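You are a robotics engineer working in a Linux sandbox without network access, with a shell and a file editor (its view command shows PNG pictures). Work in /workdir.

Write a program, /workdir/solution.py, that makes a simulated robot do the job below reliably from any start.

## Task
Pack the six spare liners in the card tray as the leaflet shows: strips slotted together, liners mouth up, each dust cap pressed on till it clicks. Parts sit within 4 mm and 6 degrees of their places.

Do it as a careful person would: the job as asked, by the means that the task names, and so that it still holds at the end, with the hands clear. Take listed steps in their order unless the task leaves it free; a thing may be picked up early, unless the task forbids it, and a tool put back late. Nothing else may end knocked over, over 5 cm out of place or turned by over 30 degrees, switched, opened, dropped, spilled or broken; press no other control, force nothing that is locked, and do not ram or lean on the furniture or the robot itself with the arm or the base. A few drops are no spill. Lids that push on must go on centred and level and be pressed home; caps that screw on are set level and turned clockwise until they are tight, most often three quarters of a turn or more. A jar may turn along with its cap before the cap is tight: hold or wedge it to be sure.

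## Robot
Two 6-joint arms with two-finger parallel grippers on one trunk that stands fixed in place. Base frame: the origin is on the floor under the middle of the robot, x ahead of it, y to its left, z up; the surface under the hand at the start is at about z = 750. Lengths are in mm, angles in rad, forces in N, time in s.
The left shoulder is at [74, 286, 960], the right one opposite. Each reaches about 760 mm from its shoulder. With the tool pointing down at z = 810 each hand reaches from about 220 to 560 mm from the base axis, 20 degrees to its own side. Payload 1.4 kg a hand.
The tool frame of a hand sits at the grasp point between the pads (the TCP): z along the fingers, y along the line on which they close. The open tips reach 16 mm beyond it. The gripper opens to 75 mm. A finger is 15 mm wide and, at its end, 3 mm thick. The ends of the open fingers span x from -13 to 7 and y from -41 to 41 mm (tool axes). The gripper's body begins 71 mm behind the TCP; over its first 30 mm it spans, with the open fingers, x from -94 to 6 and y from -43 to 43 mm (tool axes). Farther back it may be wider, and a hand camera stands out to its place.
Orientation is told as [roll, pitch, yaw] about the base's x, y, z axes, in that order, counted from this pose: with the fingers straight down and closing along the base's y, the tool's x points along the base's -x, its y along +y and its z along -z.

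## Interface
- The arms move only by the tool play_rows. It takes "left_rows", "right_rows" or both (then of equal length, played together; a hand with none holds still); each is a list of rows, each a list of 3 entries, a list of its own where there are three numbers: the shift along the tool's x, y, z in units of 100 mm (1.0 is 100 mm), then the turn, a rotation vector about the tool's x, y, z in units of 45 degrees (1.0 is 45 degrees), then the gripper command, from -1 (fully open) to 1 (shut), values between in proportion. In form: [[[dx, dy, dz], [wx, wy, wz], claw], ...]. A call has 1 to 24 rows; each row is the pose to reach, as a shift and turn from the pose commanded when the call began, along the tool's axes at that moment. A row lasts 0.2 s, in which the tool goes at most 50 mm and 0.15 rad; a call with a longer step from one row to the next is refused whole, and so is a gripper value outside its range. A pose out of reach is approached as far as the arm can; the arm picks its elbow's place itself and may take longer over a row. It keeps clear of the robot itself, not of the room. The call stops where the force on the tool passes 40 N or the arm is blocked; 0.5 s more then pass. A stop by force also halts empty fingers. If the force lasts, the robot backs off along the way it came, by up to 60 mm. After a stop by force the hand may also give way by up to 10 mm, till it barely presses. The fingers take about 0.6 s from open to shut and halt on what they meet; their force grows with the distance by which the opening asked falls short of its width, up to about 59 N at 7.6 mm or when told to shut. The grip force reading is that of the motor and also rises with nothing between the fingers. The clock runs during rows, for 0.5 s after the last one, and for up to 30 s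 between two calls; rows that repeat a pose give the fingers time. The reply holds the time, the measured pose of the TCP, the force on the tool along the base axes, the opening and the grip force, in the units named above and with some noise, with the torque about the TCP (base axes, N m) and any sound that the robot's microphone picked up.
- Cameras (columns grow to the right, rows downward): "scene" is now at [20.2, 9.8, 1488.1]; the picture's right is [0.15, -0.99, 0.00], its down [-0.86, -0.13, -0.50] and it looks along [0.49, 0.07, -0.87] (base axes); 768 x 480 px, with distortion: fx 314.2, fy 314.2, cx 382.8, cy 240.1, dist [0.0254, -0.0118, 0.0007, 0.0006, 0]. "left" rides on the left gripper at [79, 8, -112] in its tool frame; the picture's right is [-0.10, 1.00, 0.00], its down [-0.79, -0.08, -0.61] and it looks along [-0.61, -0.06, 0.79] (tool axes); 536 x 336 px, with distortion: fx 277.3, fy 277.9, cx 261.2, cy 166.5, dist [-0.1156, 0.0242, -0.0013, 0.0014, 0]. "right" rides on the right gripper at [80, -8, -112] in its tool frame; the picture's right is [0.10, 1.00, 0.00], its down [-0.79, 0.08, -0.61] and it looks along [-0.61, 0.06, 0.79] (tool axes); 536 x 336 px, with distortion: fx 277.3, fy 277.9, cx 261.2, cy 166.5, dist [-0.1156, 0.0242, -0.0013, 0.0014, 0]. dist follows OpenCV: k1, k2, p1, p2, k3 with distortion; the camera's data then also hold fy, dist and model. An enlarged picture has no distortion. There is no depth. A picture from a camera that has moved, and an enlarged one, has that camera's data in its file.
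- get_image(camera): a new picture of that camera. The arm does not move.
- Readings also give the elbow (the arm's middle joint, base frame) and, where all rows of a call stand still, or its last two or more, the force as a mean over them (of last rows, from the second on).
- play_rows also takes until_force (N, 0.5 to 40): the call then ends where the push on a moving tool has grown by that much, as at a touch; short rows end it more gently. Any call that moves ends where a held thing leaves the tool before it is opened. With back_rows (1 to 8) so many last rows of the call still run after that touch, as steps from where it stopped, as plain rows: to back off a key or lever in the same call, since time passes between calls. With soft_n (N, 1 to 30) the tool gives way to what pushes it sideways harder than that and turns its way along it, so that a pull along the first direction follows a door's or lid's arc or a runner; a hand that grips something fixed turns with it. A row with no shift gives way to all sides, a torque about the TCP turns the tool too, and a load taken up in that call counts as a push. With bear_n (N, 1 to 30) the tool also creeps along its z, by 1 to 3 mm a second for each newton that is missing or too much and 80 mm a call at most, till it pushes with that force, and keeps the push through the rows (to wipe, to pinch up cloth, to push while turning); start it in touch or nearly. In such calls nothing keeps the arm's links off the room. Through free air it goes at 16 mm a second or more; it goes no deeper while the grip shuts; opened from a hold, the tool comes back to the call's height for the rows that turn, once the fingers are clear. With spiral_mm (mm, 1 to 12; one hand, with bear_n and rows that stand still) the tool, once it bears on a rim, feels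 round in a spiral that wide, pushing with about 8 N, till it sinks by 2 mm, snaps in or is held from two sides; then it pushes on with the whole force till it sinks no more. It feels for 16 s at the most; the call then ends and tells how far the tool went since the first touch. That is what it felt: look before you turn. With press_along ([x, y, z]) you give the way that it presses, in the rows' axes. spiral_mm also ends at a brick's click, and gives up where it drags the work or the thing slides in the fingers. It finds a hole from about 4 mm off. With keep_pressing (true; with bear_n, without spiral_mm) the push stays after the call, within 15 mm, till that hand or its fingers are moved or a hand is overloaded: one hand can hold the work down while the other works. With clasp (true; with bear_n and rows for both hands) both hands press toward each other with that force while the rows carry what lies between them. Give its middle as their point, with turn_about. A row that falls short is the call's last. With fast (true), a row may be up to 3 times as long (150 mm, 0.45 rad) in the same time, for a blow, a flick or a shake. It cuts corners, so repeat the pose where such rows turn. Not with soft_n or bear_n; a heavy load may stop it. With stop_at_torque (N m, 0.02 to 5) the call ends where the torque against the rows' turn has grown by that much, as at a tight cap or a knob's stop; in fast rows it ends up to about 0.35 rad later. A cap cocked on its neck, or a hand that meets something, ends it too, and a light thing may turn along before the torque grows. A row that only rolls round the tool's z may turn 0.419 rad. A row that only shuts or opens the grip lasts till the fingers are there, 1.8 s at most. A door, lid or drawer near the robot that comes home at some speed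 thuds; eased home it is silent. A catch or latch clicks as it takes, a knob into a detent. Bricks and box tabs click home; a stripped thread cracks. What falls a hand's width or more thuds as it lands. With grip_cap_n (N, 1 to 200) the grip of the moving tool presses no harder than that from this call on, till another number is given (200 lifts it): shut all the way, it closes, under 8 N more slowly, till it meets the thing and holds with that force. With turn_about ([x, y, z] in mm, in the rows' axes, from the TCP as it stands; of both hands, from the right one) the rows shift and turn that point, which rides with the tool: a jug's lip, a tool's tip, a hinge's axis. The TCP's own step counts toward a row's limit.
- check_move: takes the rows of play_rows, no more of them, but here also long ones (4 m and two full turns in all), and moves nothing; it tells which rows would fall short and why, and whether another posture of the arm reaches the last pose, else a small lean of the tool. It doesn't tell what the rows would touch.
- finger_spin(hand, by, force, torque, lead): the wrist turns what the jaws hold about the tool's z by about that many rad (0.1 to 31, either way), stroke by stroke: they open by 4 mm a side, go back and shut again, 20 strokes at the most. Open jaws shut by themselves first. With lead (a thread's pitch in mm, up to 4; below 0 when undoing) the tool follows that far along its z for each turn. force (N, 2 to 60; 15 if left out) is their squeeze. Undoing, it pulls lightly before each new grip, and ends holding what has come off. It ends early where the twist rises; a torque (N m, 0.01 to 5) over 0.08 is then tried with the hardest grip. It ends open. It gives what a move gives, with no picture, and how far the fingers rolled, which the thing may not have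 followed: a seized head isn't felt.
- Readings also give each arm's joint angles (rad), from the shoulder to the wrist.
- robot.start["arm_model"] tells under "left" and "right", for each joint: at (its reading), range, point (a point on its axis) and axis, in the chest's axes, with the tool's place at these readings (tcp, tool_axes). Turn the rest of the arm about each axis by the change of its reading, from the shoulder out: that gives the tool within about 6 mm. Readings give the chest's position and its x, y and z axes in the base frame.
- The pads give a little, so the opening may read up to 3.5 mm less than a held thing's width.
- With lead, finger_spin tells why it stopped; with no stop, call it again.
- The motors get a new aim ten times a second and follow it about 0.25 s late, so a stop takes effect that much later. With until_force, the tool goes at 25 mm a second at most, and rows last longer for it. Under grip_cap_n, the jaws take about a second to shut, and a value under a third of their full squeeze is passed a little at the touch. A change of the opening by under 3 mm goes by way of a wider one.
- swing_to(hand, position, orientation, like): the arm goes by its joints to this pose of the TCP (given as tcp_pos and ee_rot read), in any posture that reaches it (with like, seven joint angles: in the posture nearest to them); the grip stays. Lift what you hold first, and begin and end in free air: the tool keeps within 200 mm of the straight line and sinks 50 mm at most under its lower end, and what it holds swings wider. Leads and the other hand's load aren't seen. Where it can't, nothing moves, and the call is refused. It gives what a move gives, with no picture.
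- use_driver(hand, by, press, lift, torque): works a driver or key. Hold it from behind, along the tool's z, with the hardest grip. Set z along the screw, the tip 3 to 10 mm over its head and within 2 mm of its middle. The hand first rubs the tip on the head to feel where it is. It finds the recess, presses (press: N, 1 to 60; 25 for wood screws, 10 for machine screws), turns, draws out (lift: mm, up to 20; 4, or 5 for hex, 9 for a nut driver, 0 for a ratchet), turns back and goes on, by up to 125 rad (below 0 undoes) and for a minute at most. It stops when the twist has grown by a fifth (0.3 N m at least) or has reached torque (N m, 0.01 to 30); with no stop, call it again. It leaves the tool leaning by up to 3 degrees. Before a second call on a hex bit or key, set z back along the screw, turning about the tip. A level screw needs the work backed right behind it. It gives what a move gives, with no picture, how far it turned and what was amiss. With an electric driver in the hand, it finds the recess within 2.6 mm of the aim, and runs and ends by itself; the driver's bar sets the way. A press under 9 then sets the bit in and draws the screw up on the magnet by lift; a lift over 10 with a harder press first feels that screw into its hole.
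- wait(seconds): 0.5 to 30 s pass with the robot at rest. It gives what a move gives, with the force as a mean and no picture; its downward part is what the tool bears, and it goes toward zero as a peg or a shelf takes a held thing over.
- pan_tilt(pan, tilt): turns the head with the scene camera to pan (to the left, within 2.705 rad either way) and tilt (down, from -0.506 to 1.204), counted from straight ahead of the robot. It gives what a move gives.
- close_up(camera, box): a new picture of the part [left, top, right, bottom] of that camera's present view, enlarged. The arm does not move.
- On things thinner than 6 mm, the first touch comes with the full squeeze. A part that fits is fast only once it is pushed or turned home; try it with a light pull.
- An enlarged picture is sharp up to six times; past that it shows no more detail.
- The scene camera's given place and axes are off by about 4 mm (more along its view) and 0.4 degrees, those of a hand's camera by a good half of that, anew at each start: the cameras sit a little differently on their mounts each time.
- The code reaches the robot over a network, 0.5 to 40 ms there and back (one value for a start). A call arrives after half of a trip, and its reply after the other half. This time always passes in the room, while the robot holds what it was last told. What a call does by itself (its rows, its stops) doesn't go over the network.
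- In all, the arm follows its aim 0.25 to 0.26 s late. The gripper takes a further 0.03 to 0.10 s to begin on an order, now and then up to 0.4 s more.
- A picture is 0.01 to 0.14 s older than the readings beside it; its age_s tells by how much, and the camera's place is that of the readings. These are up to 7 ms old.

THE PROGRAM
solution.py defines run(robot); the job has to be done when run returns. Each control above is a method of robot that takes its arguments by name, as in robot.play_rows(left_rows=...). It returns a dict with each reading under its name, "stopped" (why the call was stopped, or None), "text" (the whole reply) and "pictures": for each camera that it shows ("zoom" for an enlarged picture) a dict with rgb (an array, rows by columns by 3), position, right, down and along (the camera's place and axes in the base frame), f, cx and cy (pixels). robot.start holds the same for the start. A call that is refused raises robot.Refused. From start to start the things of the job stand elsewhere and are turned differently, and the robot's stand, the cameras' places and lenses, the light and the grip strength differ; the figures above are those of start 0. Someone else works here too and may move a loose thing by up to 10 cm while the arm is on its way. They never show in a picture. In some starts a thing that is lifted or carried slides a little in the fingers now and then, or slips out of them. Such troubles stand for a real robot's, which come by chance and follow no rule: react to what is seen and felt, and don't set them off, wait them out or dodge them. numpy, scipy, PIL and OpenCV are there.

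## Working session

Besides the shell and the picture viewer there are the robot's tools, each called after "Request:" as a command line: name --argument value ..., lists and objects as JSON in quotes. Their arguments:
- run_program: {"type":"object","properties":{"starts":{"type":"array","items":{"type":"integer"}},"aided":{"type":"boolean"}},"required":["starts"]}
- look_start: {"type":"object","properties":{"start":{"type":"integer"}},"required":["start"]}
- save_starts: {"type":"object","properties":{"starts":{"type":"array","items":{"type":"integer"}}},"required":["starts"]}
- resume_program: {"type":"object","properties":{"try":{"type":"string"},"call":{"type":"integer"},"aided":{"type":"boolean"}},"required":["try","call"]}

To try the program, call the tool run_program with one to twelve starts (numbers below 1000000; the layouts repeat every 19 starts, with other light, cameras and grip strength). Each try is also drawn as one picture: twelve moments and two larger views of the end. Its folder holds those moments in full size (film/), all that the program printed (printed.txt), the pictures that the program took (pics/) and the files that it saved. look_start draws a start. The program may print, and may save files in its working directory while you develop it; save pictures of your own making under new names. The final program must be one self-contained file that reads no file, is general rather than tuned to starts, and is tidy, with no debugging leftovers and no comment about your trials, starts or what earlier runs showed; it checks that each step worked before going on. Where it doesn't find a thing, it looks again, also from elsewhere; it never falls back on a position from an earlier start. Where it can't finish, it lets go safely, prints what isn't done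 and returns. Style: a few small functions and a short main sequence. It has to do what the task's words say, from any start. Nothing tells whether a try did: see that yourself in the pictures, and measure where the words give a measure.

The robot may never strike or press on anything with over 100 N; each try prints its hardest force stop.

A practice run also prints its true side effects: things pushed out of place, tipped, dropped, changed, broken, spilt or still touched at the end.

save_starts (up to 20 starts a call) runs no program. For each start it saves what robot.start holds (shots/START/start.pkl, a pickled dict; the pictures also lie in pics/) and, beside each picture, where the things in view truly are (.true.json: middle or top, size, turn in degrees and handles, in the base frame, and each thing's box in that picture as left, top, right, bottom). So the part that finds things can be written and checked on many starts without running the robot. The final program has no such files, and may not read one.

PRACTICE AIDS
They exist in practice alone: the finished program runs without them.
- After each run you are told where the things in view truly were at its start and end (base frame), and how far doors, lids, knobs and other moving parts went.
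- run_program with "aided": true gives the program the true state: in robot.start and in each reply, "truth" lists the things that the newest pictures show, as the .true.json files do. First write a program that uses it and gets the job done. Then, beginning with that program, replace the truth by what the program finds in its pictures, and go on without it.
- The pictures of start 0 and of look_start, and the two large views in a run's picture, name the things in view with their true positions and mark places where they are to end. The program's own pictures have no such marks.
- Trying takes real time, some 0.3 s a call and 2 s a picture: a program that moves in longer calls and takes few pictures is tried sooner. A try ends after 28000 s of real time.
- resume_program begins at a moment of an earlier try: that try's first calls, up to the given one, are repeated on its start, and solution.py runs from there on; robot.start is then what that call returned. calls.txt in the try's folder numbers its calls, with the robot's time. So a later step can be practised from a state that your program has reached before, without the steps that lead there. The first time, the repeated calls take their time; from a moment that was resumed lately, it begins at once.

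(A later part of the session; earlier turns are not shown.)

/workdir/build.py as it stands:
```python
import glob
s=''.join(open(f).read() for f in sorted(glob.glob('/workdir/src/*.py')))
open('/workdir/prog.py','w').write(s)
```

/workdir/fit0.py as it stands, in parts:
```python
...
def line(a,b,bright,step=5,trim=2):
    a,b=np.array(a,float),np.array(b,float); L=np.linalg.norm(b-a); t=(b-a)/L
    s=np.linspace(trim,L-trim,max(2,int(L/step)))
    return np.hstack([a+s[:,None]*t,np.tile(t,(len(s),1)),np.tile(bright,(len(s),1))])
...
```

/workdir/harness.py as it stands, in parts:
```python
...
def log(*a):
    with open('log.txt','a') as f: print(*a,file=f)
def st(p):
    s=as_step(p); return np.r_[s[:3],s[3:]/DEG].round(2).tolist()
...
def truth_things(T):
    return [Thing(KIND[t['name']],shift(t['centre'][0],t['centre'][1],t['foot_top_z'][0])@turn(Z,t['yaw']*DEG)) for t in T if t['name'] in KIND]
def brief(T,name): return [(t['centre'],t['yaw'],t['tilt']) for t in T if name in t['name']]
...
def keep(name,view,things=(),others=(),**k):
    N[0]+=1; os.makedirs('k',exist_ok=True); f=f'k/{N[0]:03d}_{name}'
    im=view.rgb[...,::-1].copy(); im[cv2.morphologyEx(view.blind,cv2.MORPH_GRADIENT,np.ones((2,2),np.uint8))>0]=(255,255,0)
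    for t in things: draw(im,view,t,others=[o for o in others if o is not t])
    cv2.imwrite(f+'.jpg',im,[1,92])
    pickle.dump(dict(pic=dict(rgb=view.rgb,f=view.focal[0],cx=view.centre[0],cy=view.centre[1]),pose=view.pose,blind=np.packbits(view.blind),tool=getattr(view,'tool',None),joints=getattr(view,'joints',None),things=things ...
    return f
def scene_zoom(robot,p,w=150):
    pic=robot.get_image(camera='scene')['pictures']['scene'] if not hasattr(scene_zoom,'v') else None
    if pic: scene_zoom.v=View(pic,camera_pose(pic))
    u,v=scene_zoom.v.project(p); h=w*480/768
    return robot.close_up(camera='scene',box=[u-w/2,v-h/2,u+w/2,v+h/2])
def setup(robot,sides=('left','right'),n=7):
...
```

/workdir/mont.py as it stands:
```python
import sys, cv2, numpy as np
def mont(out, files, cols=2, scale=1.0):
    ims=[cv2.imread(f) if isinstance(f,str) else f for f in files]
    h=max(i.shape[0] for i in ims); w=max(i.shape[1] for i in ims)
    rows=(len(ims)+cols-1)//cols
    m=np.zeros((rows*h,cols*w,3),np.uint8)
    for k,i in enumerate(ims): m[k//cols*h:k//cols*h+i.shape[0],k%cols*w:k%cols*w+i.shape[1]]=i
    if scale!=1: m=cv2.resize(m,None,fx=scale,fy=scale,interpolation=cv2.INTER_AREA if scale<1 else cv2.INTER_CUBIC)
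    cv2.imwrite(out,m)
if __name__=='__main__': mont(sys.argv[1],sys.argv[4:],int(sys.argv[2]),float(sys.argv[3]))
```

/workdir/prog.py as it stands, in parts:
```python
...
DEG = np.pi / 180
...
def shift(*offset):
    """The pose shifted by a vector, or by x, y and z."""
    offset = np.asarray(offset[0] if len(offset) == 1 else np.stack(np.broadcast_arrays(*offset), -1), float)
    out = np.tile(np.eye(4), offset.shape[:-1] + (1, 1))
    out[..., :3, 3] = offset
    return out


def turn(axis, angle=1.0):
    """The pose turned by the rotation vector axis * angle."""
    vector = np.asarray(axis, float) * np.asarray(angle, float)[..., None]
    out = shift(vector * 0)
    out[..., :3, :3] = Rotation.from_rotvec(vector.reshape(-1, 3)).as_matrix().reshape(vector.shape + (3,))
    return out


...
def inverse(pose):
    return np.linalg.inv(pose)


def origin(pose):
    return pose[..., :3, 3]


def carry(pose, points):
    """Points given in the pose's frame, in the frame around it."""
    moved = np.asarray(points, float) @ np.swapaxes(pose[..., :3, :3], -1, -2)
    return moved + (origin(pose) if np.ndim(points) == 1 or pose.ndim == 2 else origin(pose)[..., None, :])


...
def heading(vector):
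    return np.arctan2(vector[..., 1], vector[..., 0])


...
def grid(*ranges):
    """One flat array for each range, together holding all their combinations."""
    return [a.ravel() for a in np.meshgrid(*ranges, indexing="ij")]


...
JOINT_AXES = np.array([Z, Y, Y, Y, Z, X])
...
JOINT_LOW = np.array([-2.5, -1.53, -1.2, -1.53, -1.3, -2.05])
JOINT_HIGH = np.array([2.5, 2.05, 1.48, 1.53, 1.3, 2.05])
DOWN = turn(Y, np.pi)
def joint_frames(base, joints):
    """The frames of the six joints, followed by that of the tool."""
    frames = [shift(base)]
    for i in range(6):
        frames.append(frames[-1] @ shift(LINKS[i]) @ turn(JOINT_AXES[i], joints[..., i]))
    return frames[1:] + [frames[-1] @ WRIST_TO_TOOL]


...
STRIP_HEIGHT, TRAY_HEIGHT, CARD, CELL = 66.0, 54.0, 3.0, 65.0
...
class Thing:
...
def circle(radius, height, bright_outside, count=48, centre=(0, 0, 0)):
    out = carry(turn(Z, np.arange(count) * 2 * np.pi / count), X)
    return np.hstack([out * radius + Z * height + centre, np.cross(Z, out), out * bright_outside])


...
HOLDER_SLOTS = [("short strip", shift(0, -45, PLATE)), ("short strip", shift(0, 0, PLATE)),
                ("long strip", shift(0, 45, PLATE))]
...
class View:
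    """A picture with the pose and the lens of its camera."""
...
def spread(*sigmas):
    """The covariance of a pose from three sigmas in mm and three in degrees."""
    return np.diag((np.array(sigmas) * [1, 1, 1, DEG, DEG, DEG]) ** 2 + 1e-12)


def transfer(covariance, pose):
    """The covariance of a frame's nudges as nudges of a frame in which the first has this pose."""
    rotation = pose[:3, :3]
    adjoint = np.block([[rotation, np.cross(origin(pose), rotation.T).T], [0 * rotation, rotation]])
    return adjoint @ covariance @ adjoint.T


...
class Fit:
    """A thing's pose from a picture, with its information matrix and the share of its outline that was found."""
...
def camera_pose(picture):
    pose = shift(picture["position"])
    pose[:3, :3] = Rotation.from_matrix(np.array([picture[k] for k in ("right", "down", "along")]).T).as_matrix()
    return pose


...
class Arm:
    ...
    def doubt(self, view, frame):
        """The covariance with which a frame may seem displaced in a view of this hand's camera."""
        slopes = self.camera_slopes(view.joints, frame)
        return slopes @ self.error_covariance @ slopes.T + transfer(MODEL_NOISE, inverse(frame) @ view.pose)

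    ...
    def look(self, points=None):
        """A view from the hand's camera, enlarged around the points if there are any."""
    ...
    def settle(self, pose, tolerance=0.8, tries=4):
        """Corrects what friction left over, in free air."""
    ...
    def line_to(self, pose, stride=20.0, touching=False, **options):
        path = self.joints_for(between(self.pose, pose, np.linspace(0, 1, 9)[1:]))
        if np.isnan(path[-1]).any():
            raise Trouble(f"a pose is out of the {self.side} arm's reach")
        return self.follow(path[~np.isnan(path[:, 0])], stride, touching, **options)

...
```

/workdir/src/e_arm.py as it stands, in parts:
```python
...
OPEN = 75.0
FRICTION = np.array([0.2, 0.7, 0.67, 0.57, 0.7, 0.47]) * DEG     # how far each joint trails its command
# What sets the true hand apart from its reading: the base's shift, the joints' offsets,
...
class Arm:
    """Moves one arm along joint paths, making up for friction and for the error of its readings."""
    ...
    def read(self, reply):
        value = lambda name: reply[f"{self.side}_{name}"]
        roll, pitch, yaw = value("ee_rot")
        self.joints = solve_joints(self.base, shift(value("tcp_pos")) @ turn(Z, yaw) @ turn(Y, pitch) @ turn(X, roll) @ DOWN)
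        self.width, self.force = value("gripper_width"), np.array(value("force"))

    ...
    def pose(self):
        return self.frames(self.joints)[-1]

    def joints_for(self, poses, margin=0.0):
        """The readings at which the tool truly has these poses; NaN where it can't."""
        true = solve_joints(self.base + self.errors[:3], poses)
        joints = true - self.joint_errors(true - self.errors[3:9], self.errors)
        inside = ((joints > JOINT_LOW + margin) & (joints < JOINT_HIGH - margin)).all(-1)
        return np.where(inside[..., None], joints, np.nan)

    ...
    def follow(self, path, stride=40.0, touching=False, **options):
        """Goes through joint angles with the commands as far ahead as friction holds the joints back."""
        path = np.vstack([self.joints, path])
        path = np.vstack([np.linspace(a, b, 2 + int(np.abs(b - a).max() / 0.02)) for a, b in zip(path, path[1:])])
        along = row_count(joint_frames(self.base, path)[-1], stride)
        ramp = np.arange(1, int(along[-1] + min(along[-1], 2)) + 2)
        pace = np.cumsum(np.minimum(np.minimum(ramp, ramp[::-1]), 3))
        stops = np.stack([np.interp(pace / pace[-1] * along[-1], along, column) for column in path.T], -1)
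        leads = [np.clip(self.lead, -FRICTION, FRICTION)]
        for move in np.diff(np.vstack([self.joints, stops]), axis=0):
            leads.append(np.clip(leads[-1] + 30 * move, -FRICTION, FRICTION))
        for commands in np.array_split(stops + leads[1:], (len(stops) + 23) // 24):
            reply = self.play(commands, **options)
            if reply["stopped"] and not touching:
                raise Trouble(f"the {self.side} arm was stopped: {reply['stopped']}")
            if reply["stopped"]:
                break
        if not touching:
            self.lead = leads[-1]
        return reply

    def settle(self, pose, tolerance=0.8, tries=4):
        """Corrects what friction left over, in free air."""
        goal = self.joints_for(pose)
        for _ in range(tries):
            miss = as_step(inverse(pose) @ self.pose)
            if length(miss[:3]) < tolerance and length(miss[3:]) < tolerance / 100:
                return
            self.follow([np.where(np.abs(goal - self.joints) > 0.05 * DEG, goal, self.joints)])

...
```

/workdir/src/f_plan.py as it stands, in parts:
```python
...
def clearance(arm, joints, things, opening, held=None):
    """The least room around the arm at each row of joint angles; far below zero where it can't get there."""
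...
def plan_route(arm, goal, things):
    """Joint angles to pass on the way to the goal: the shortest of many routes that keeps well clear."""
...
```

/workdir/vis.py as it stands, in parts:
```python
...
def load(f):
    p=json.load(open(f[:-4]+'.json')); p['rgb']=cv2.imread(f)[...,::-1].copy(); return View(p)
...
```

Request:
run_program --starts '[3,9]'

```text
start 3: the program ran to its end; ended at 141 s after 145 calls; force stops 0; side effects: none; picture: runs/011_start3/film.png
truly, at the start (base frame, mm): brown card tray middle [446.0, 33.0, 777.0], turned -89.0 degrees; long card strip middle [560.0, -220.0, 789.0], turned -90.0 degrees; short card strip middle [470.0, -220.0, 789.0], turned -90.0 degrees; short card strip middle [515.0, -220.0, 789.0], turned -90.0 degrees; spare glass liner middle [290.0, 510.0, 812.0], turned 161.0 degrees; spare glass liner middle [291.0, 37.0, 812.0], turned 177.0 degrees; spare glass liner middle [302.0, 342.0, 812.0], turned -174.0 degrees; spare glass liner middle [318.0, 224.0, 812.0], turned -145.0 degrees; spare glass liner middle [698.0, 388.0, 812.0], turned -136.0 degrees; spare glass liner middle [586.0, 70.0, 812.0], turned -116.0 degrees; yellow dust cap middle [267.0, -46.0, 758.0], turned -11.0 degrees; yellow dust cap middle [447.0, -374.0, 758.0], turned 19.0 degrees; yellow dust cap middle [333.0, -240.0, 758.0], turned -100.0 degrees; yellow dust cap middle [594.0, -74.0, 758.0], turned -48.0 degrees; yellow dust cap middle [307.0, -124.0, 758.0], turned 64.0 degrees; yellow dust cap middle [316.0, -307.0, 758.0], turned -159.0 degrees
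truly, at the end (base frame, mm): brown card tray middle [446.0, 33.0, 777.0], turned -89.0 degrees; long card strip middle [560.0, -220.0, 789.0], turned -90.0 degrees; short card strip middle [470.0, -220.0, 789.0], turned -90.0 degrees; short card strip middle [515.0, -220.0, 789.0], turned -90.0 degrees; spare glass liner middle [290.0, 510.0, 812.0], turned 161.0 degrees; spare glass liner middle [291.0, 37.0, 812.0], turned 177.0 degrees; spare glass liner middle [302.0, 342.0, 812.0], turned -174.0 degrees; spare glass liner middle [318.0, 224.0, 812.0], turned -145.0 degrees; spare glass liner middle [698.0, 388.0, 812.0], turned -136.0 degrees; spare glass liner middle [586.0, 70.0, 812.0], turned -116.0 degrees; yellow dust cap middle [267.0, -46.0, 758.0], turned -11.0 degrees; yellow dust cap middle [447.0, -374.0, 758.0], turned 19.0 degrees; yellow dust cap middle [333.0, -240.0, 758.0], turned -100.0 degrees; yellow dust cap middle [594.0, -74.0, 758.0], turned -48.0 degrees; yellow dust cap middle [307.0, -124.0, 758.0], turned 64.0 degrees; yellow dust cap middle [316.0, -307.0, 758.0], turned -159.0 degrees

start 9: the program ran to its end; ended at 140 s after 144 calls; force stops 0; side effects: none; picture: runs/011_start9/film.png
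truly, at the start (base frame, mm): brown card tray middle [371.0, 138.0, 777.0], turned 90.0 degrees; long card strip middle [510.0, -170.0, 789.0], turned -90.0 degrees; short card strip middle [420.0, -170.0, 789.0], turned -90.0 degrees; short card strip middle [465.0, -170.0, 789.0], turned -90.0 degrees; spare glass liner middle [264.0, 376.0, 812.0], turned 169.0 degrees; spare glass liner middle [246.0, 163.0, 812.0], turned 75.0 degrees; spare glass liner middle [641.0, 453.0, 812.0], turned -153.0 degrees; spare glass liner middle [466.0, 390.0, 818.0], turned -90.0 degrees; spare glass liner middle [466.0, 308.0, 818.0], turned -90.0 degrees; yellow dust cap middle [325.0, -156.0, 758.0], turned 19.0 degrees; yellow dust cap middle [467.0, -15.0, 758.0], turned -54.0 degrees; yellow dust cap middle [348.0, -38.0, 758.0], turned -167.0 degrees; yellow dust cap middle [534.0, 102.0, 758.0], turned -16.0 degrees; yellow dust cap middle [323.0, -278.0, 758.0], turned -67.0 degrees; yellow dust cap middle [557.0, 25.0, 758.0], turned -163.0 degrees; leaflet middle [730.0, 110.0, 883.0], turned -97.0 degrees
truly, at the end (base frame, mm): brown card tray middle [371.0, 138.0, 777.0], turned 90.0 degrees; long card strip middle [510.0, -170.0, 789.0], turned -90.0 degrees; short card strip middle [420.0, -170.0, 789.0], turned -90.0 degrees; short card strip middle [465.0, -170.0, 789.0], turned -90.0 degrees; spare glass liner middle [365.0, 618.0, 812.0], turned -101.0 degrees; spare glass liner middle [264.0, 376.0, 812.0], turned 169.0 degrees; spare glass liner middle [246.0, 163.0, 812.0], turned 75.0 degrees; spare glass liner middle [641.0, 453.0, 812.0], turned -153.0 degrees; spare glass liner middle [466.0, 390.0, 818.0], turned -90.0 degrees; spare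 glass liner middle [466.0, 308.0, 818.0], turned -90.0 degrees; yellow dust cap middle [325.0, -156.0, 758.0], turned 19.0 degrees; yellow dust cap middle [467.0, -15.0, 758.0], turned -54.0 degrees; yellow dust cap middle [348.0, -38.0, 758.0], turned -167.0 degrees; yellow dust cap middle [534.0, 102.0, 758.0], turned -16.0 degrees; yellow dust cap middle [323.0, -278.0, 758.0], turned -67.0 degrees; yellow dust cap middle [557.0, 25.0, 758.0], turned -163.0 degrees
```

```bash
cd /workdir && cat > t.py <<'E'
from dev import *
ims=[]
for s in (3,9):
  for q,rec in pickle.load(open(f'runs/011_start{s}/data.pkl','rb')):
    C=(np.array([r[0][-1] for r in rec])-q)/DEG; J=(np.array([r[1] for r in rec])-q)/DEG; c0=C[-1]
    for j in range(6):
        im=np.full((260,260,3),255,np.uint8); P=np.c_[130+(C[:,j]-c0[j])*50,130-(J[:,j]-c0[j])*50].astype(int)
        for k in range(-2,3): cv2.line(im,(130+50*k,0),(130+50*k,260),(220,)*3); cv2.line(im,(0,130+50*k),(260,130+50*k),(220,)*3)
        cv2.polylines(im,[P[:43]],False,(255,0,0))
        for i,p in enumerate(P): cv2.circle(im,tuple(p),2,(255,0,0) if i<43 else (0,0,255) if (i-43)%6<3 else (0,160,0),-1)
        im[0]=0;im[:,0]=0; ims.append(im)
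mont('v/a.png',ims,6)
E
python3 t.py
```

```text
(no output)
```

View /workdir/v/a.png

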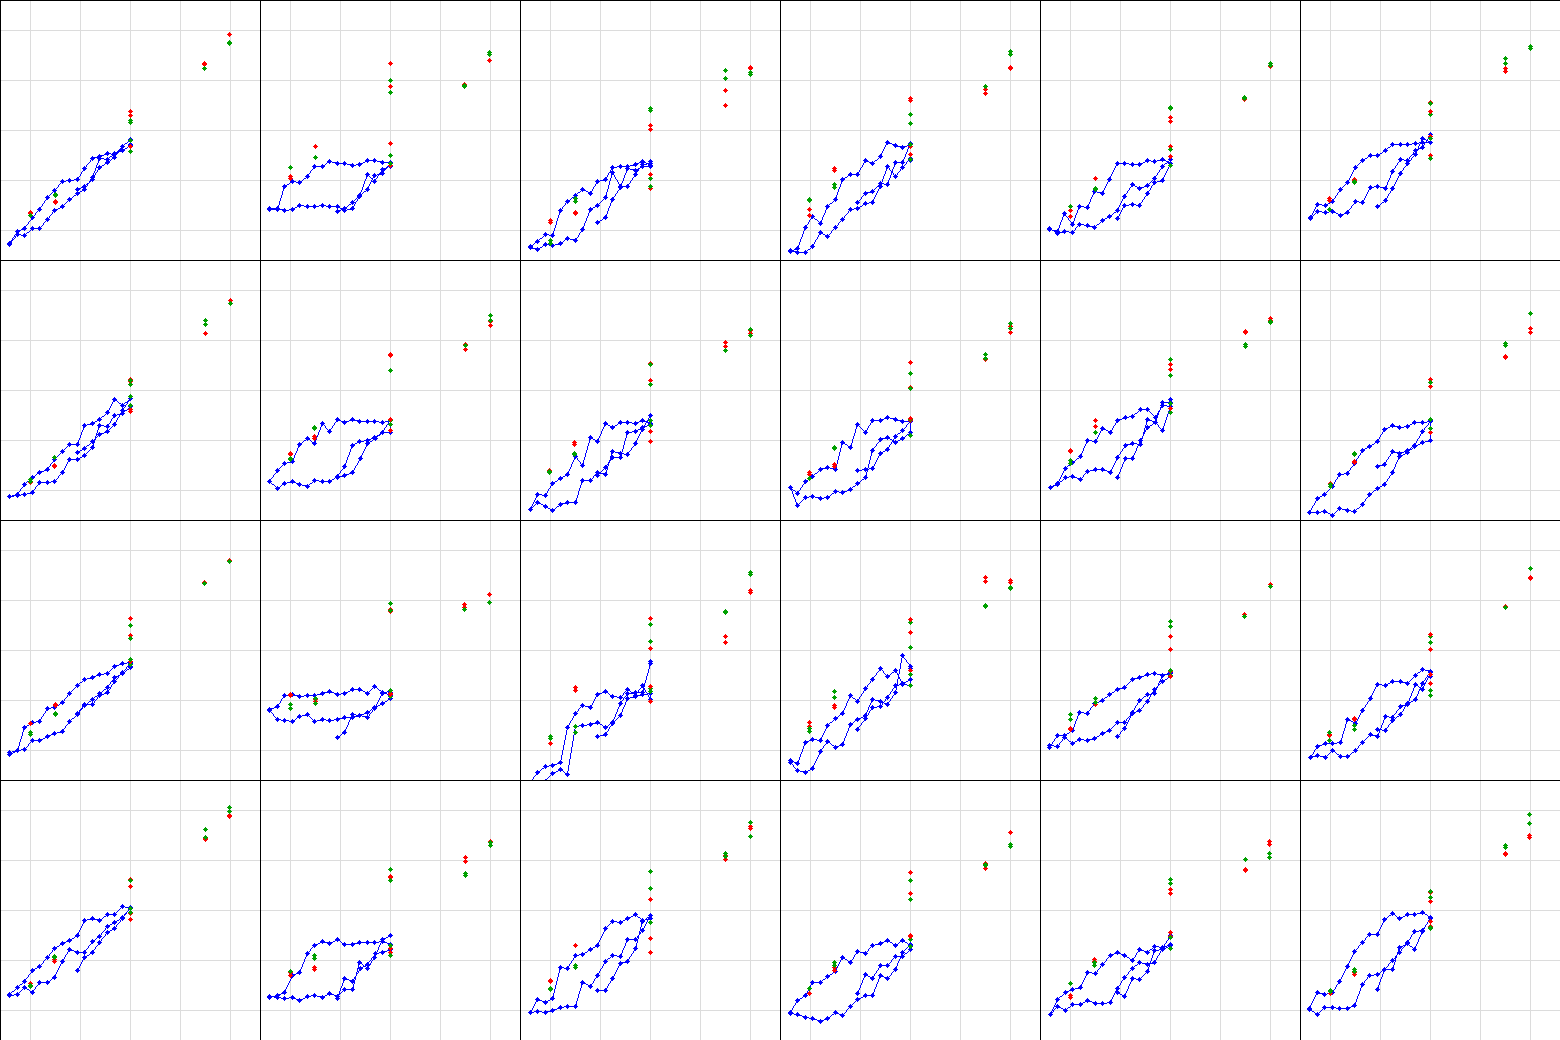

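```bash
cd /workdir && python3 - <<'E'
s=open('/workdir/src/e_arm.py').read()
s=s.replace('[0.2, 0.7, 0.67, 0.57, 0.7, 0.47]','[0.2, 0.7, 0.45, 0.35, 0.35, 0.38]').replace('leads[-1] + 30 * move','leads[-1] + 3 * move')
s=s.replace('''            self.lead = leads[-1]
''','''            self.lead = np.where(np.abs(leads[-1]) < FRICTION, np.clip(self.lead, -FRICTION, FRICTION), leads[-1])
''').replace("self.follow([np.where(np.abs(goal - self.joints) > 0.05 * DEG, goal, self.joints)])","self.follow([goal])")
open('/workdir/src/e_arm.py','w').write(s)
E
python3 build.py
cat > layouts.py <<'E'
import json,glob,pickle,numpy as np
def layout(s):
    T=[]
    src=[json.load(open(f)) for f in glob.glob(f'/workdir/shots/{s}/pics/*.true.json')]+[pickle.load(open(f,'rb')) for f in glob.glob(f'/workdir/runs/*_start{s}/truth.pkl')]
    for L in src:
        for t in (L if isinstance(L,list) else L.get('things',[])):
            if 'centre' in t and not any(u['name']==t['name'] and np.linalg.norm(np.subtract(u['centre'],t['centre']))<15 for u in T): T.append(t)
    return T
E
cat > t.py <<'E'
from harness import *; from layouts import layout
class R: start=pickle.load(open('shots/0/start.pkl','rb'))
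for s in range(19):
    T=truth_things(layout(s)); tr=[t for t in T if t.kind=='tray']
    if not tr: print(s,'no tray'); continue
    tray=tr[0]; out=[]
    for th in [t for t in T if t.kind=='long strip']+sorted([t for t in T if t.kind=='short strip'],key=lambda t:-t.pose[0,3])[:1]:
      for off in ([0] if th.kind=='long strip' else [-32.5,32.5]):
        best=[]
        for side in ('right','left'):
            a=Arm(R,side)
            x0,flip,pitch,skew=grid([-65,0,65] if th.kind=='long strip' else [-30,30],[0,np.pi],np.arange(-55,41,5)*DEG,np.arange(0,26,2)*DEG)
            G=shift(x0,0,58)@turn(Z,flip)@turn(Y,pitch)@DOWN
            pick=th.pose@shift(0,0,56)@turn(X,skew)@shift(0,0,-56)@G
            ok=~np.isnan(a.joints_for(pick,.05)[:,0]+a.joints_for(shift(0,0,35)@pick,.03)[:,0])
            D=tray.pose@shift(off,0,3)@turn(Z,0 if off==0 else np.pi/2)
            ok2=np.any([~np.isnan(a.joints_for(D@turn(Z,f)@G,.05)[:,0]+a.joints_for(shift(0,0,80)@D@turn(Z,f)@G,.03)[:,0]) for f in (0,np.pi)],0)
            c=np.where(ok&ok2,skew*10+abs(pitch+20*DEG)+abs(x0)/100,99); i=c.argmin()
            if c[i]<99: best.append((c[i],f'{side[0]} x{x0[i]:.0f} p{pitch[i]/DEG:.0f} s{skew[i]/DEG:.0f}'))
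        out.append(f'{th.kind[0]}{th.pose[0,3]:.0f},{th.pose[1,3]:.0f}: '+(min(best)[1] if best else 'NONE'))
    print(s,origin(tray.pose)[:2],round(heading(tray.pose[:3,0])/DEG),' | '.join(out))
E
python3 t.py
```

```text
0 [430. -77.] -62 l560,-320: r x0 p-20 s0 | s515,-320: r x-30 p-20 s0 | s515,-320: r x-30 p-20 s0
1 [491. 127.] -94 l610,-170: r x0 p-50 s6 | s565,-170: r x30 p-55 s0 | s565,-170: r x30 p-35 s0
2 [544.  88.] -100 l610,-170: r x0 p-50 s6 | s565,-170: l x-30 p-55 s12 | s565,-170: r x30 p-40 s0
3 [446.  33.] -89 l560,-220: r x0 p-20 s0 | s515,-220: r x-30 p-20 s0 | s515,-220: r x-30 p-20 s0
4 [511.  54.] 7 l660,-120: r x0 p-40 s20 | s615,-120: r x-30 p-55 s6 | s615,-120: l x-30 p-55 s20
5 [457.  80.] 79 l560,-220: r x0 p-25 s0 | s515,-220: r x-30 p-20 s0 | s515,-220: r x30 p-40 s0
6 [412.  41.] -155 l560,-270: r x0 p-20 s0 | s515,-270: r x-30 p-20 s0 | s515,-270: r x-30 p-20 s0
7 [445.  60.] -90 l560,-220: r x0 p-20 s0 | s515,-220: r x-30 p-20 s0 | s515,-220: r x-30 p-20 s0
8 [410.  13.] 90 l610,-220: r x0 p-20 s8 | s565,-220: r x-30 p-20 s0 | s565,-220: r x-30 p-20 s0
9 [371. 138.] 90 l510,-170: r x0 p-20 s0 | s465,-170: r x30 p-20 s0 | s465,-170: r x30 p-35 s0
10 [383. 145.] -178 l560,-120: r x0 p-30 s0 | s515,-120: r x30 p-25 s0 | s515,-120: r x30 p-20 s0
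11 [477. 127.] -2 l560,-170: r x0 p-45 s0 | s515,-170: r x30 p-30 s0 | s515,-170: r x30 p-45 s0
12 [479.  26.] 82 l610,-270: r x0 p-20 s8 | s565,-270: r x-30 p-20 s0 | s565,-270: r x30 p-25 s0
13 [322.  21.] 174 l510,-220: r x0 p-20 s0 | s465,-220: r x-30 p-20 s0 | s465,-220: r x-30 p-20 s0
14 [453.  74.] -174 l610,-120: r x0 p-50 s6 | s565,-120: r x30 p-35 s0 | s565,-120: r x30 p-20 s0
15 [445. 110.] -90 l560,-170: r x0 p-30 s0 | s515,-170: r x30 p-35 s0 | s515,-170: r x-30 p-20 s0
16 [439. -92.] 2 l560,-320: r x0 p-20 s0 | s515,-320: r x-30 p-20 s0 | s515,-320: r x-30 p-20 s0
17 [493.  74.] -15 l560,-220: r x0 p-40 s0 | s515,-220: r x-30 p-20 s0 | s515,-220: r x-30 p-30 s0
18 [516.  82.] -135 l610,-220: r x0 p-35 s8 | s565,-220: l x-30 p-55 s24 | s565,-220: l x-30 p-55 s24
```

```bash
cd /workdir && cat >> src/f_plan.py <<'E'


# ---------------------------------------------------------------- choosing grips

# For each kind: the opening to pick it with and to let go with, how far the hand backs off, how high it is lifted.
HANDLING = {"long strip": (30, 20, 60, 30), "short strip": (30, 20, 60, 30), "liner": (75, 63, 70, 40),
            "cap": (66, 50, 45, 25), "tray": (40, 30, 50, 20)}


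class Grips:
    """Ways to hold a thing: the tool's pose in its frame on closing and once it hangs free, and the cost of each."""

    def __init__(self, closing, cost, holding=None):
        self.closing, self.cost, self.holding = closing, cost, closing if holding is None else holding


def strip_grips(strip):
    """The fingers may meet a far strip at a slant; it swings into line with them as it leaves the rails."""
    spots = (0, -CELL, CELL) if strip.kind == "long strip" else (-30, 30)
    along, flip, pitch, slant = grid(spots, (0, np.pi), np.arange(-55, 31, 5) * DEG, np.arange(-24, 25, 4) * DEG)
    hinge = shift(along, 0, STRIP_HEIGHT - 10 + 10 * np.abs(slant))
    tool = shift(0, 0, 3 + 10 * np.abs(slant)) @ turn(Z, flip) @ turn(Y, pitch) @ DOWN
    cost = 12 * np.abs(slant) + 3 * (pitch + 20 * DEG) ** 2 + np.abs(along) / 40
    return Grips(hinge @ turn(X, slant) @ tool, cost, hinge @ tool)


def strain(joints):
    """A cost that grows toward the joints' limits; infinite beyond them."""
    spare = np.minimum(joints - JOINT_LOW, JOINT_HIGH - joints)
    return np.nan_to_num((np.maximum(0.3 - spare, 0) ** 2 * [8, 8, 20, 8, 8, 8]).sum(-1), nan=np.inf)


def crowding(room, wanted):
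    return np.where(room > 0.3 * wanted, 4 * np.maximum(1 - room / wanted, 0) ** 2, np.inf)


class Carry:
    """A planned carry: the arm, the thing, the grip on closing and while holding, and where the thing goes."""

    def __init__(self, cost, arm, thing, closing, holding, place):
        self.cost, self.arm, self.thing, self.closing, self.holding, self.place = cost, arm, thing, closing, holding, place


def pick_costs(arm, thing, grips, others):
    opening, _, back, lift = HANDLING[thing.kind]
    picks = thing.pose @ grips.closing
    joints = arm.joints_for(np.array([picks, picks @ shift(0, 0, -back), shift(0, 0, lift) @ picks]), 0.04)
    cost = grips.cost + strain(joints).max(0)
    able = cost < np.inf
    cost[able] += crowding(clearance(arm, joints[:, able], others, opening).min(0), 14)
    cost[able] += crowding(clearance(arm, joints[0, able], [thing], opening), 4)
    return cost


def plan_carry(arm, thing, grips, places, place_costs, drop, others):
    """The cheapest carry to one of the places, coming down on it from a height of drop; None if there is none."""
    cost = pick_costs(arm, thing, grips, others)
    able = np.argsort(cost)[:min(300, (cost < np.inf).sum())]
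    if not len(able) or not len(places):
        return None
    _, opening, back, _ = HANDLING[thing.kind]
    grip, place = grid(able, np.arange(len(places)))
    tools = places[place] @ grips.holding[grip]
    joints = arm.joints_for(np.array([tools, tools @ shift(0, 0, -back), shift(0, 0, drop) @ tools]), 0.06)
    cost = cost[grip] + (place_costs + np.zeros(len(places)))[place] + strain(joints).max(0)
    order = np.argsort(cost)[:(cost < np.inf).sum()]
    best = None
    for batch in np.array_split(order, len(order) // 300 + 1):
        if not len(batch) or (best and best.cost < cost[batch[0]]):
            break
        total = cost[batch] + crowding(clearance(arm, joints[:, batch], others, opening).min(0), 9)
        i = batch[total.argmin()]
        if total.min() < (best.cost if best else np.inf):
            best = Carry(total.min(), arm, thing, grips.closing[grip[i]], grips.holding[grip[i]], places[place[i]])
    return best
E
python3 build.py
cat >> harness.py <<'E'
def save_state(name,robot,**k):
    for a in k['arms'].values(): a.robot=None
    pickle.dump(k,open(name+'.pkl','wb'))
    for a in k['arms'].values(): a.robot=robot
    r=robot.wait(seconds=0.5); log('STATE',name,r['time'])
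def load_state(f,robot):
    k=pickle.load(open(f,'rb'))
    for a in k['arms'].values(): a.robot=robot
    return k
E
cat > solution.py <<'E'
import sys; sys.path.insert(0,'/workdir')
from harness import *
def travel(a,pose,things):
    a.follow(plan_route(a,a.joints_for(pose),things)); a.settle(pose,2,2)
def run(robot):
    arms,things,tray=setup(robot,('right',),5); a=arms['right']
    S=sorted([t for t in things if 'strip' in t.kind],key=lambda t:-t.pose[0,3]); holder=Thing('holder',S[1].pose@shift(0,0,-6)); things.append(holder)
    s=S[0]; others=[t for t in things if t is not s]
    c=plan_carry(a,s,strip_grips(s),tray.pose@shift(0,0,3)@turn(Z,np.array([0,np.pi])),0,80,others)
    log('plan',c.cost,st(c.closing@DOWN),a.joints_for(s.pose@c.closing),a.joints_for(c.place@c.holding))
    def tr(tag,p):
        r=scene_zoom(robot,p,170); log(tag,brief(r['truth'],'long'),brief(r['truth'],'tray'),'w',a.width,'F',a.force); z=r['pictures']['zoom']; keep('s_'+tag,View(z,camera_pose(z)))
    travel(a,s.pose@c.closing@shift(0,0,-60),things)
    v=a.look(); f=Fit(v,holder,a.doubt(v,holder.pose)*2+spread(3,3,1,.1,.1,.5)); log('holder',st(inverse(holder.pose)@f.pose),f.support,keep('holder',v,[Thing('holder',f.pose)]))
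    g=Fit(v,s,a.doubt(v,s.pose)*2+spread(3,3,1,1,.1,.5),others); log('strip',st(inverse(s.pose)@g.pose),g.support)
    s.pose=f.pose@HOLDER_SLOTS[2][1]; P=s.pose@c.closing
    a.grip(30); a.line_to(P@shift(0,0,-8)); a.line_to(P,4); log('at',st(inverse(P)@a.pose))
    for i in range(3): a.settle(P,.3,1); log('at',st(inverse(P)@a.pose))
    r=a.grip(0,10); log('grip',r['right_finger_force'],st(inverse(P)@a.pose)); tr('closed',origin(P))
    r=a.line_to(shift(0,0,30)@P,5,True); log(r['stopped'],st(inverse(P)@a.pose)); tr('lifted',origin(P))
    r=a.grip(0); log('grip',r['right_finger_force'])
    a.held=Thing(s.kind,inverse(c.holding)); things.remove(s)
    travel(a,shift(0,0,80)@c.place@c.holding,things); tr('above',origin(tray.pose)+Z*60)
    v=a.look(); h=Thing(s.kind,v.tool@a.held.pose)
    g=Fit(v,h,transfer(spread(2,1.5,2,.4,1,.4),c.holding)); h.pose=g.pose
    f=Fit(v,tray,a.doubt(v,tray.pose)*2+spread(2,2,0,0,0,1),[h]); log('held',st(c.holding@inverse(v.tool)@g.pose),g.support,g.count,'tray',st(inverse(tray.pose)@f.pose),f.support,f.count,carry(g.pose,Z*33))
    keep('above',v,[h,Thing('tray',f.pose)],[h]); a.held.pose=inverse(v.tool)@g.pose
    save_state('above',robot,arms=arms,things=things,tray=tray,c=c)
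E
```

```text
(no output)
```

Request:
run_program --starts '[3,8,4]' --aided true

```text
start 3: the program ran to its end; ended at 65 s after 41 calls; force stops 0; side effects: lt long is still touched; picture: runs/012_start3/film.png
truly, at the start (base frame, mm): brown card tray middle [446.0, 33.0, 777.0], turned -89.0 degrees; long card strip middle [560.0, -220.0, 789.0], turned -90.0 degrees; short card strip middle [470.0, -220.0, 789.0], turned -90.0 degrees; short card strip middle [515.0, -220.0, 789.0], turned -90.0 degrees; spare glass liner middle [290.0, 510.0, 812.0], turned 161.0 degrees; spare glass liner middle [291.0, 37.0, 812.0], turned 177.0 degrees; spare glass liner middle [302.0, 342.0, 812.0], turned -174.0 degrees; spare glass liner middle [318.0, 224.0, 812.0], turned -145.0 degrees; spare glass liner middle [698.0, 388.0, 812.0], turned -136.0 degrees; spare glass liner middle [586.0, 70.0, 812.0], turned -116.0 degrees; yellow dust cap middle [267.0, -46.0, 758.0], turned -11.0 degrees; yellow dust cap middle [447.0, -374.0, 758.0], turned 19.0 degrees; yellow dust cap middle [333.0, -240.0, 758.0], turned -100.0 degrees; yellow dust cap middle [594.0, -74.0, 758.0], turned -48.0 degrees; yellow dust cap middle [307.0, -124.0, 758.0], turned 64.0 degrees; yellow dust cap middle [316.0, -307.0, 758.0], turned -159.0 degrees
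truly, at the end (base frame, mm): brown card tray middle [446.0, 33.0, 777.0], turned -89.0 degrees; long card strip middle [444.0, 33.0, 866.0], turned -89.0 degrees; short card strip middle [470.0, -220.0, 789.0], turned -90.0 degrees; short card strip middle [515.0, -220.0, 789.0], turned -90.0 degrees; spare glass liner middle [290.0, 510.0, 812.0], turned 161.0 degrees; spare glass liner middle [291.0, 37.0, 812.0], turned 177.0 degrees; spare glass liner middle [302.0, 342.0, 812.0], turned -174.0 degrees; spare glass liner middle [318.0, 224.0, 812.0], turned -145.0 degrees; spare glass liner middle [698.0, 388.0, 812.0], turned -136.0 degrees; spare glass liner middle [586.0, 70.0, 812.0], turned -116.0 degrees; yellow dust cap middle [267.0, -46.0, 758.0], turned -11.0 degrees; yellow dust cap middle [447.0, -374.0, 758.0], turned 19.0 degrees; yellow dust cap middle [333.0, -240.0, 758.0], turned -100.0 degrees; yellow dust cap middle [594.0, -74.0, 758.0], turned -48.0 degrees; yellow dust cap middle [307.0, -124.0, 758.0], turned 64.0 degrees; yellow dust cap middle [316.0, -307.0, 758.0], turned -159.0 degrees

start 8: the program ran to its end; ended at 68 s after 39 calls; force stops 0; side effects: lt long is still touched; picture: runs/012_start8/film.png
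truly, at the start (base frame, mm): brown card tray middle [410.0, 13.0, 777.0], turned 90.0 degrees; long card strip middle [610.0, -220.0, 789.0], turned -90.0 degrees; short card strip middle [520.0, -220.0, 789.0], turned -90.0 degrees; short card strip middle [565.0, -220.0, 789.0], turned -90.0 degrees; spare glass liner middle [353.0, 362.0, 812.0], turned -102.0 degrees; spare glass liner middle [565.0, 89.0, 812.0], turned 97.0 degrees; spare glass liner middle [423.0, 167.0, 812.0], turned 7.0 degrees; spare glass liner middle [382.0, 273.0, 812.0], turned 32.0 degrees; spare glass liner middle [401.0, 508.0, 812.0], turned -144.0 degrees; spare glass liner middle [720.0, 402.0, 812.0], turned 153.0 degrees; yellow dust cap middle [433.0, -138.0, 758.0], turned 37.0 degrees; yellow dust cap middle [529.0, -103.0, 758.0], turned 48.0 degrees; yellow dust cap middle [435.0, -403.0, 758.0], turned -114.0 degrees; yellow dust cap middle [548.0, -13.0, 758.0], turned 38.0 degrees; yellow dust cap middle [712.0, -196.0, 758.0], turned 92.0 degrees; yellow dust cap middle [325.0, -200.0, 758.0], turned -7.0 degrees
truly, at the end (base frame, mm): brown card tray middle [410.0, 13.0, 777.0], turned 90.0 degrees; long card strip middle [409.0, 16.0, 871.0], turned -91.0 degrees; short card strip middle [520.0, -220.0, 789.0], turned -90.0 degrees; short card strip middle [565.0, -220.0, 789.0], turned -90.0 degrees; spare glass liner middle [353.0, 362.0, 812.0], turned -102.0 degrees; spare glass liner middle [565.0, 89.0, 812.0], turned 97.0 degrees; spare glass liner middle [423.0, 167.0, 812.0], turned 7.0 degrees; spare glass liner middle [382.0, 273.0, 812.0], turned 32.0 degrees; spare glass liner middle [401.0, 508.0, 812.0], turned -144.0 degrees; spare glass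 liner middle [720.0, 402.0, 812.0], turned 153.0 degrees; yellow dust cap middle [433.0, -138.0, 758.0], turned 37.0 degrees; yellow dust cap middle [529.0, -103.0, 758.0], turned 48.0 degrees; yellow dust cap middle [548.0, -13.0, 758.0], turned 38.0 degrees; yellow dust cap middle [712.0, -196.0, 758.0], turned 92.0 degrees; yellow dust cap middle [325.0, -200.0, 758.0], turned -7.0 degrees; leaflet middle [770.0, 87.0, 883.0], turned -79.0 degrees

start 4: the program crashed; ended at 59 s after 35 calls; force stops 0; side effects: none; picture: runs/012_start4/film.png
truly, at the start (base frame, mm): brown card tray middle [511.0, 54.0, 777.0], turned 7.0 degrees; long card strip middle [660.0, -120.0, 789.0], turned -90.0 degrees; short card strip middle [570.0, -120.0, 789.0], turned -90.0 degrees; short card strip middle [615.0, -120.0, 789.0], turned -90.0 degrees; spare glass liner middle [399.0, 220.0, 812.0], turned -1.0 degrees; spare glass liner middle [394.0, 302.0, 812.0], turned -82.0 degrees; spare glass liner middle [534.0, 358.0, 818.0], turned -90.0 degrees; spare glass liner middle [717.0, 403.0, 812.0], turned -147.0 degrees; spare glass liner middle [654.0, 239.0, 812.0], turned -110.0 degrees; spare glass liner middle [431.0, 389.0, 812.0], turned -74.0 degrees; yellow dust cap middle [703.0, 87.0, 758.0], turned 85.0 degrees; yellow dust cap middle [451.0, -90.0, 758.0], turned -95.0 degrees; yellow dust cap middle [469.0, -309.0, 758.0], turned 165.0 degrees; yellow dust cap middle [522.0, 186.0, 758.0], turned 142.0 degrees; yellow dust cap middle [425.0, -155.0, 758.0], turned -155.0 degrees; yellow dust cap middle [546.0, -247.0, 758.0], turned 80.0 degrees
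truly, at the end (base frame, mm): brown card tray middle [511.0, 54.0, 777.0], turned 7.0 degrees; long card strip middle [712.0, -105.0, 755.0], turned -92.0 degrees; short card strip middle [570.0, -120.0, 789.0], turned -90.0 degrees; short card strip middle [614.0, -119.0, 789.0], turned -90.0 degrees; spare glass liner middle [399.0, 220.0, 812.0], turned -1.0 degrees; spare glass liner middle [394.0, 302.0, 812.0], turned -82.0 degrees; spare glass liner middle [534.0, 358.0, 818.0], turned -90.0 degrees; spare glass liner middle [717.0, 403.0, 812.0], turned -147.0 degrees; spare glass liner middle [654.0, 239.0, 812.0], turned -110.0 degrees; spare glass liner middle [431.0, 389.0, 812.0], turned -74.0 degrees; yellow dust cap middle [703.0, 87.0, 758.0], turned 85.0 degrees; yellow dust cap middle [451.0, -90.0, 758.0], turned -95.0 degrees; yellow dust cap middle [522.0, 186.0, 758.0], turned 142.0 degrees; yellow dust cap middle [425.0, -155.0, 758.0], turned -155.0 degrees; yellow dust cap middle [546.0, -247.0, 758.0], turned 80.0 degrees; leaflet middle [885.0, 213.0, 883.0], turned -93.0 degrees
Traceback (most recent call last):
  File "solution.py", line 23, in run
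    travel(a,shift(0,0,80)@c.place@c.holding,things); tr('above',origin(tray.pose)+Z*60)
    ~~~~~~^^^^^^^^^^^^^^^^^^^^^^^^^^^^^^^^^^^^^^^^^^
  File "solution.py", line 4, in travel
    a.follow(plan_route(a,a.joints_for(pose),things)); a.settle(pose,2,2)
    ~~~~~~~~^^^^^^^^^^^^^^^^^^^^^^^^^^^^^^^^^^^^^^^^^
  File "/workdir/prog.py", line 660, in follow
    raise Trouble(f"the {self.side} arm was stopped: {reply['stopped']}")
prog.Trouble: the right arm was stopped: stopped in row 13 (right hand): the held thing left the tool; the commanded pose is now the measured one
```

```bash
cd /workdir && for s in 3 8 4; do grep -v -E '^cal|  res' runs/012_start$s/log.txt; tail -3 runs/012_start$s/printed.txt; done
```

```text
errors [2.4 0.2 0.1] [-0.9 -1.3 -0.7  0.7  2.   0.8  0.3  0.1  0.2  0.3  0.3  0.3] [ 0.9 -0.5 -0.6] [ 0.  -0.1 -0.1]
plan 0.14002393047995756 [0.0, 0.0, 59.0, 38.96, -0.0, 175.73] [ 0.1  1.  -0.7  1.1  0.4 -1.5] [ 0.7  0.9 -0.4  0.8  0.3 -0.9]
holder [-1.43, -3.61, -0.86, -1.07, 0.03, 0.2] 0.9221411192214112 k/006_holder
strip [-0.22, -4.58, -1.55, -2.01, -0.11, 0.18] 0.9689922480620154
at [0.05, 0.66, -0.18, -0.29, -0.06, -0.1]
at [-0.03, -0.03, -0.13, -0.12, -0.06, 0.16]
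at [-1.16, -1.72, 1.32, 0.22, -0.06, -0.22]
at [3.15, 3.77, 4.04, -0.67, 0.06, 0.43]
grip 31.8 [2.85, -0.74, 3.18, 0.29, 0.05, 0.04]
closed [([560.0, -220.0, 789.0], -90.0, 0)] [([446.0, 33.0, 777.0], -89.0, 0)] w 2.2 F [ 3.3  0.9 -0.6]
None [-12.11, 0.61, -24.33, 0.05, 0.05, 0.05]
lifted [([559.0, -220.0, 820.0], -90.0, 0)] [([446.0, 33.0, 777.0], -89.0, 0)] w 2.2 F [-0.9  0.1 -1.7]
grip 31.7
above [([444.0, 33.0, 866.0], -89.0, 1)] [([446.0, 33.0, 777.0], -89.0, 0)] w 2.2 F [-3.8 -2.1 -1.3]
held [-0.08, -0.16, 0.23, 0.17, 0.07, -0.07] 0.9855072463768116 68 tray [-1.2, -1.23, 1.58, -0.8, 0.0, 0.15] 0.98046875 251 [444.3  33.1 863.2]
STATE above 65.4
errors [ 6.8  6.5 -0.9] [ 0.4 -1.1  0.1  1.3 -2.2 -1.6  0.3  0.1  0.1  0.3  0.5  0.4] [ 0.5 -0.2  1.2] [ 0.1 -0.1 -0.2]
plan 1.7060816578871663 [0.0, -0.61, 61.75, -38.5, 12.14, -173.64] [ 0.1  1.1 -0.8  1.1  0.5 -1.5] [ 0.7  0.7 -0.   0.6  0.4 -0.8]
holder [1.88, -0.33, -0.67, -0.63, 0.06, -0.37] 0.8784119106699751 k/006_holder
strip [0.35, 2.09, 2.23, 1.56, 0.13, -0.4] 0.9555555555555556
at [-0.87, -2.53, -2.21, 0.39, 0.02, -0.07]
at [3.44, 5.67, 7.22, -1.02, 0.14, 0.46]
at [-2.55, -5.26, -6.16, 0.73, -0.16, -0.48]
at [3.21, 4.35, 7.25, -0.77, 0.04, 0.18]
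grip 13.5 [2.13, 4.88, 3.99, -0.87, -0.06, 1.01]
closed [([608.0, -220.0, 789.0], -90.0, 5)] [([410.0, 13.0, 777.0], 90.0, 0)] w 2.6 F [ 0.7  0.2 -0.6]
None [-10.82, -3.47, -23.78, -0.47, 0.46, 0.18]
lifted [([613.0, -220.0, 821.0], -90.0, 7)] [([410.0, 13.0, 777.0], 90.0, 0)] w 2.6 F [-2.4 -0.4 -0.4]
grip 57.2
above [([409.0, 16.0, 871.0], -91.0, 1)] [([410.0, 13.0, 777.0], 90.0, 0)] w 1.8 F [ 1.7  0.9 -0.2]
held [0.22, 0.5, 0.58, 0.27, -0.2, -0.14] 0.8732394366197183 62 tray [-1.61, -0.93, 0.91, 0.29, 0.15, -0.03] 0.9707112970711297 232 [411.   12.3 867.3]
STATE above 68.0
errors [-8.4  5.2  0.3] [ 0.7 -1.6  0.4 -2.3 -3.8  2.4  0.3  0.1  0.1  0.4  0.2  0.3] [ 0.1  0.3 -1.2] [0.2 0.  0.1]
plan 5.332256310099653 [0.0, -2.92, 66.76, -50.94, 34.34, -161.55] [ 0.2  1.2 -0.8  0.7  0.6 -1.4] [ 0.7  1.  -0.6  0.6 -0.3  0.5]
holder [2.09, 0.97, 0.45, -0.07, -0.05, -0.01] 0.8746928746928747 k/006_holder
strip [0.86, 3.17, -1.63, 0.16, -0.31, 1.0] 0.7887323943661971
at [-1.04, -3.2, 0.07, 0.35, 0.14, -0.32]
at [0.62, 0.34, 0.82, -0.04, -0.12, -0.03]
at [2.7, 4.69, 2.88, -0.46, 0.06, 0.49]
at [-1.28, -3.17, -1.0, 0.5, -0.0, -0.56]
grip 12.6 [-2.96, 3.18, -2.73, -1.09, -0.14, 0.89]
closed [([659.0, -120.0, 789.0], -90.0, 3)] [([511.0, 54.0, 777.0], 7.0, 0)] w 5.5 F [ 0.5 -0.4  2.7]
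None [-2.7, 1.22, -10.13, -2.17, 1.15, 1.35]
lifted [([657.0, -121.0, 793.0], -90.0, 6)] [([511.0, 54.0, 777.0], 7.0, 0)] w 4.8 F [-4.9 -0.3 -3.7]
grip 58.6
  File "/workdir/prog.py", line 660, in follow
    raise Trouble(f"the {self.side} arm was stopped: {reply['stopped']}")
prog.Trouble: the right arm was stopped: stopped in row 13 (right hand): the held thing left the tool; the commanded pose is now the measured one
```

```bash
cd /workdir && cat > t.py <<'E'
from dev import *
B=np.array([60,-300,960.])
for s in (3,9):
  for q,rec in pickle.load(open(f'runs/011_start{s}/data.pkl','rb')):
    L=np.array([r[0][-1]-r[1] for r in rec]); F=joint_frames(B,q); ax=np.array([F[i][:3,:3]@JOINT_AXES[i] for i in range(6)]); lev=np.array([origin(F[6]-F[i]) for i in range(6)])/1000
    tau=np.array([np.cross(ax,lev)@r[3]+ax@np.array(r[4]) for r in rec])
    print(s,[(round(np.polyfit(L[:,j],-tau[:,j],1)[0]),round(np.corrcoef(L[:,j],-tau[:,j])[0,1],2),round(tau[:,j].std(),2)) for j in range(6)])
E
python3 t.py | sed 's/np.float64//g'; python3 mont.py v/a.png 3 1 runs/012_start3/k/*holder.jpg runs/012_start3/k/*0_above.jpg runs/012_start8/k/*0_above.jpg  && python3 mont.py v/b.png 3 0.7 runs/012_start4/k/*closed.jpg runs/012_start4/k/*lifted.jpg runs/012_start3/k/*s_above.jpg && python3 mont.py v/a.png 1 1 v/a.png v/b.png
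```

```text
3 [(17, (0.27), (0.23)), (26, (0.66), (0.48)), (27, (0.28), (0.66)), (9, (0.16), (0.42)), (5, (0.43), (0.09)), (4, (0.41), (0.07))]
3 [(24, (0.48), (0.19)), (25, (0.76), (0.33)), (29, (0.41), (0.53)), (7, (0.18), (0.29)), (10, (0.7), (0.11)), (6, (0.75), (0.05))]
9 [(23, (0.45), (0.27)), (23, (0.6), (0.51)), (36, (0.38), (0.74)), (9, (0.12), (0.49)), (7, (0.56), (0.1)), (4, (0.4), (0.07))]
9 [(22, (0.49), (0.22)), (28, (0.77), (0.37)), (43, (0.57), (0.57)), (8, (0.23), (0.31)), (10, (0.66), (0.13)), (5, (0.62), (0.05))]
```

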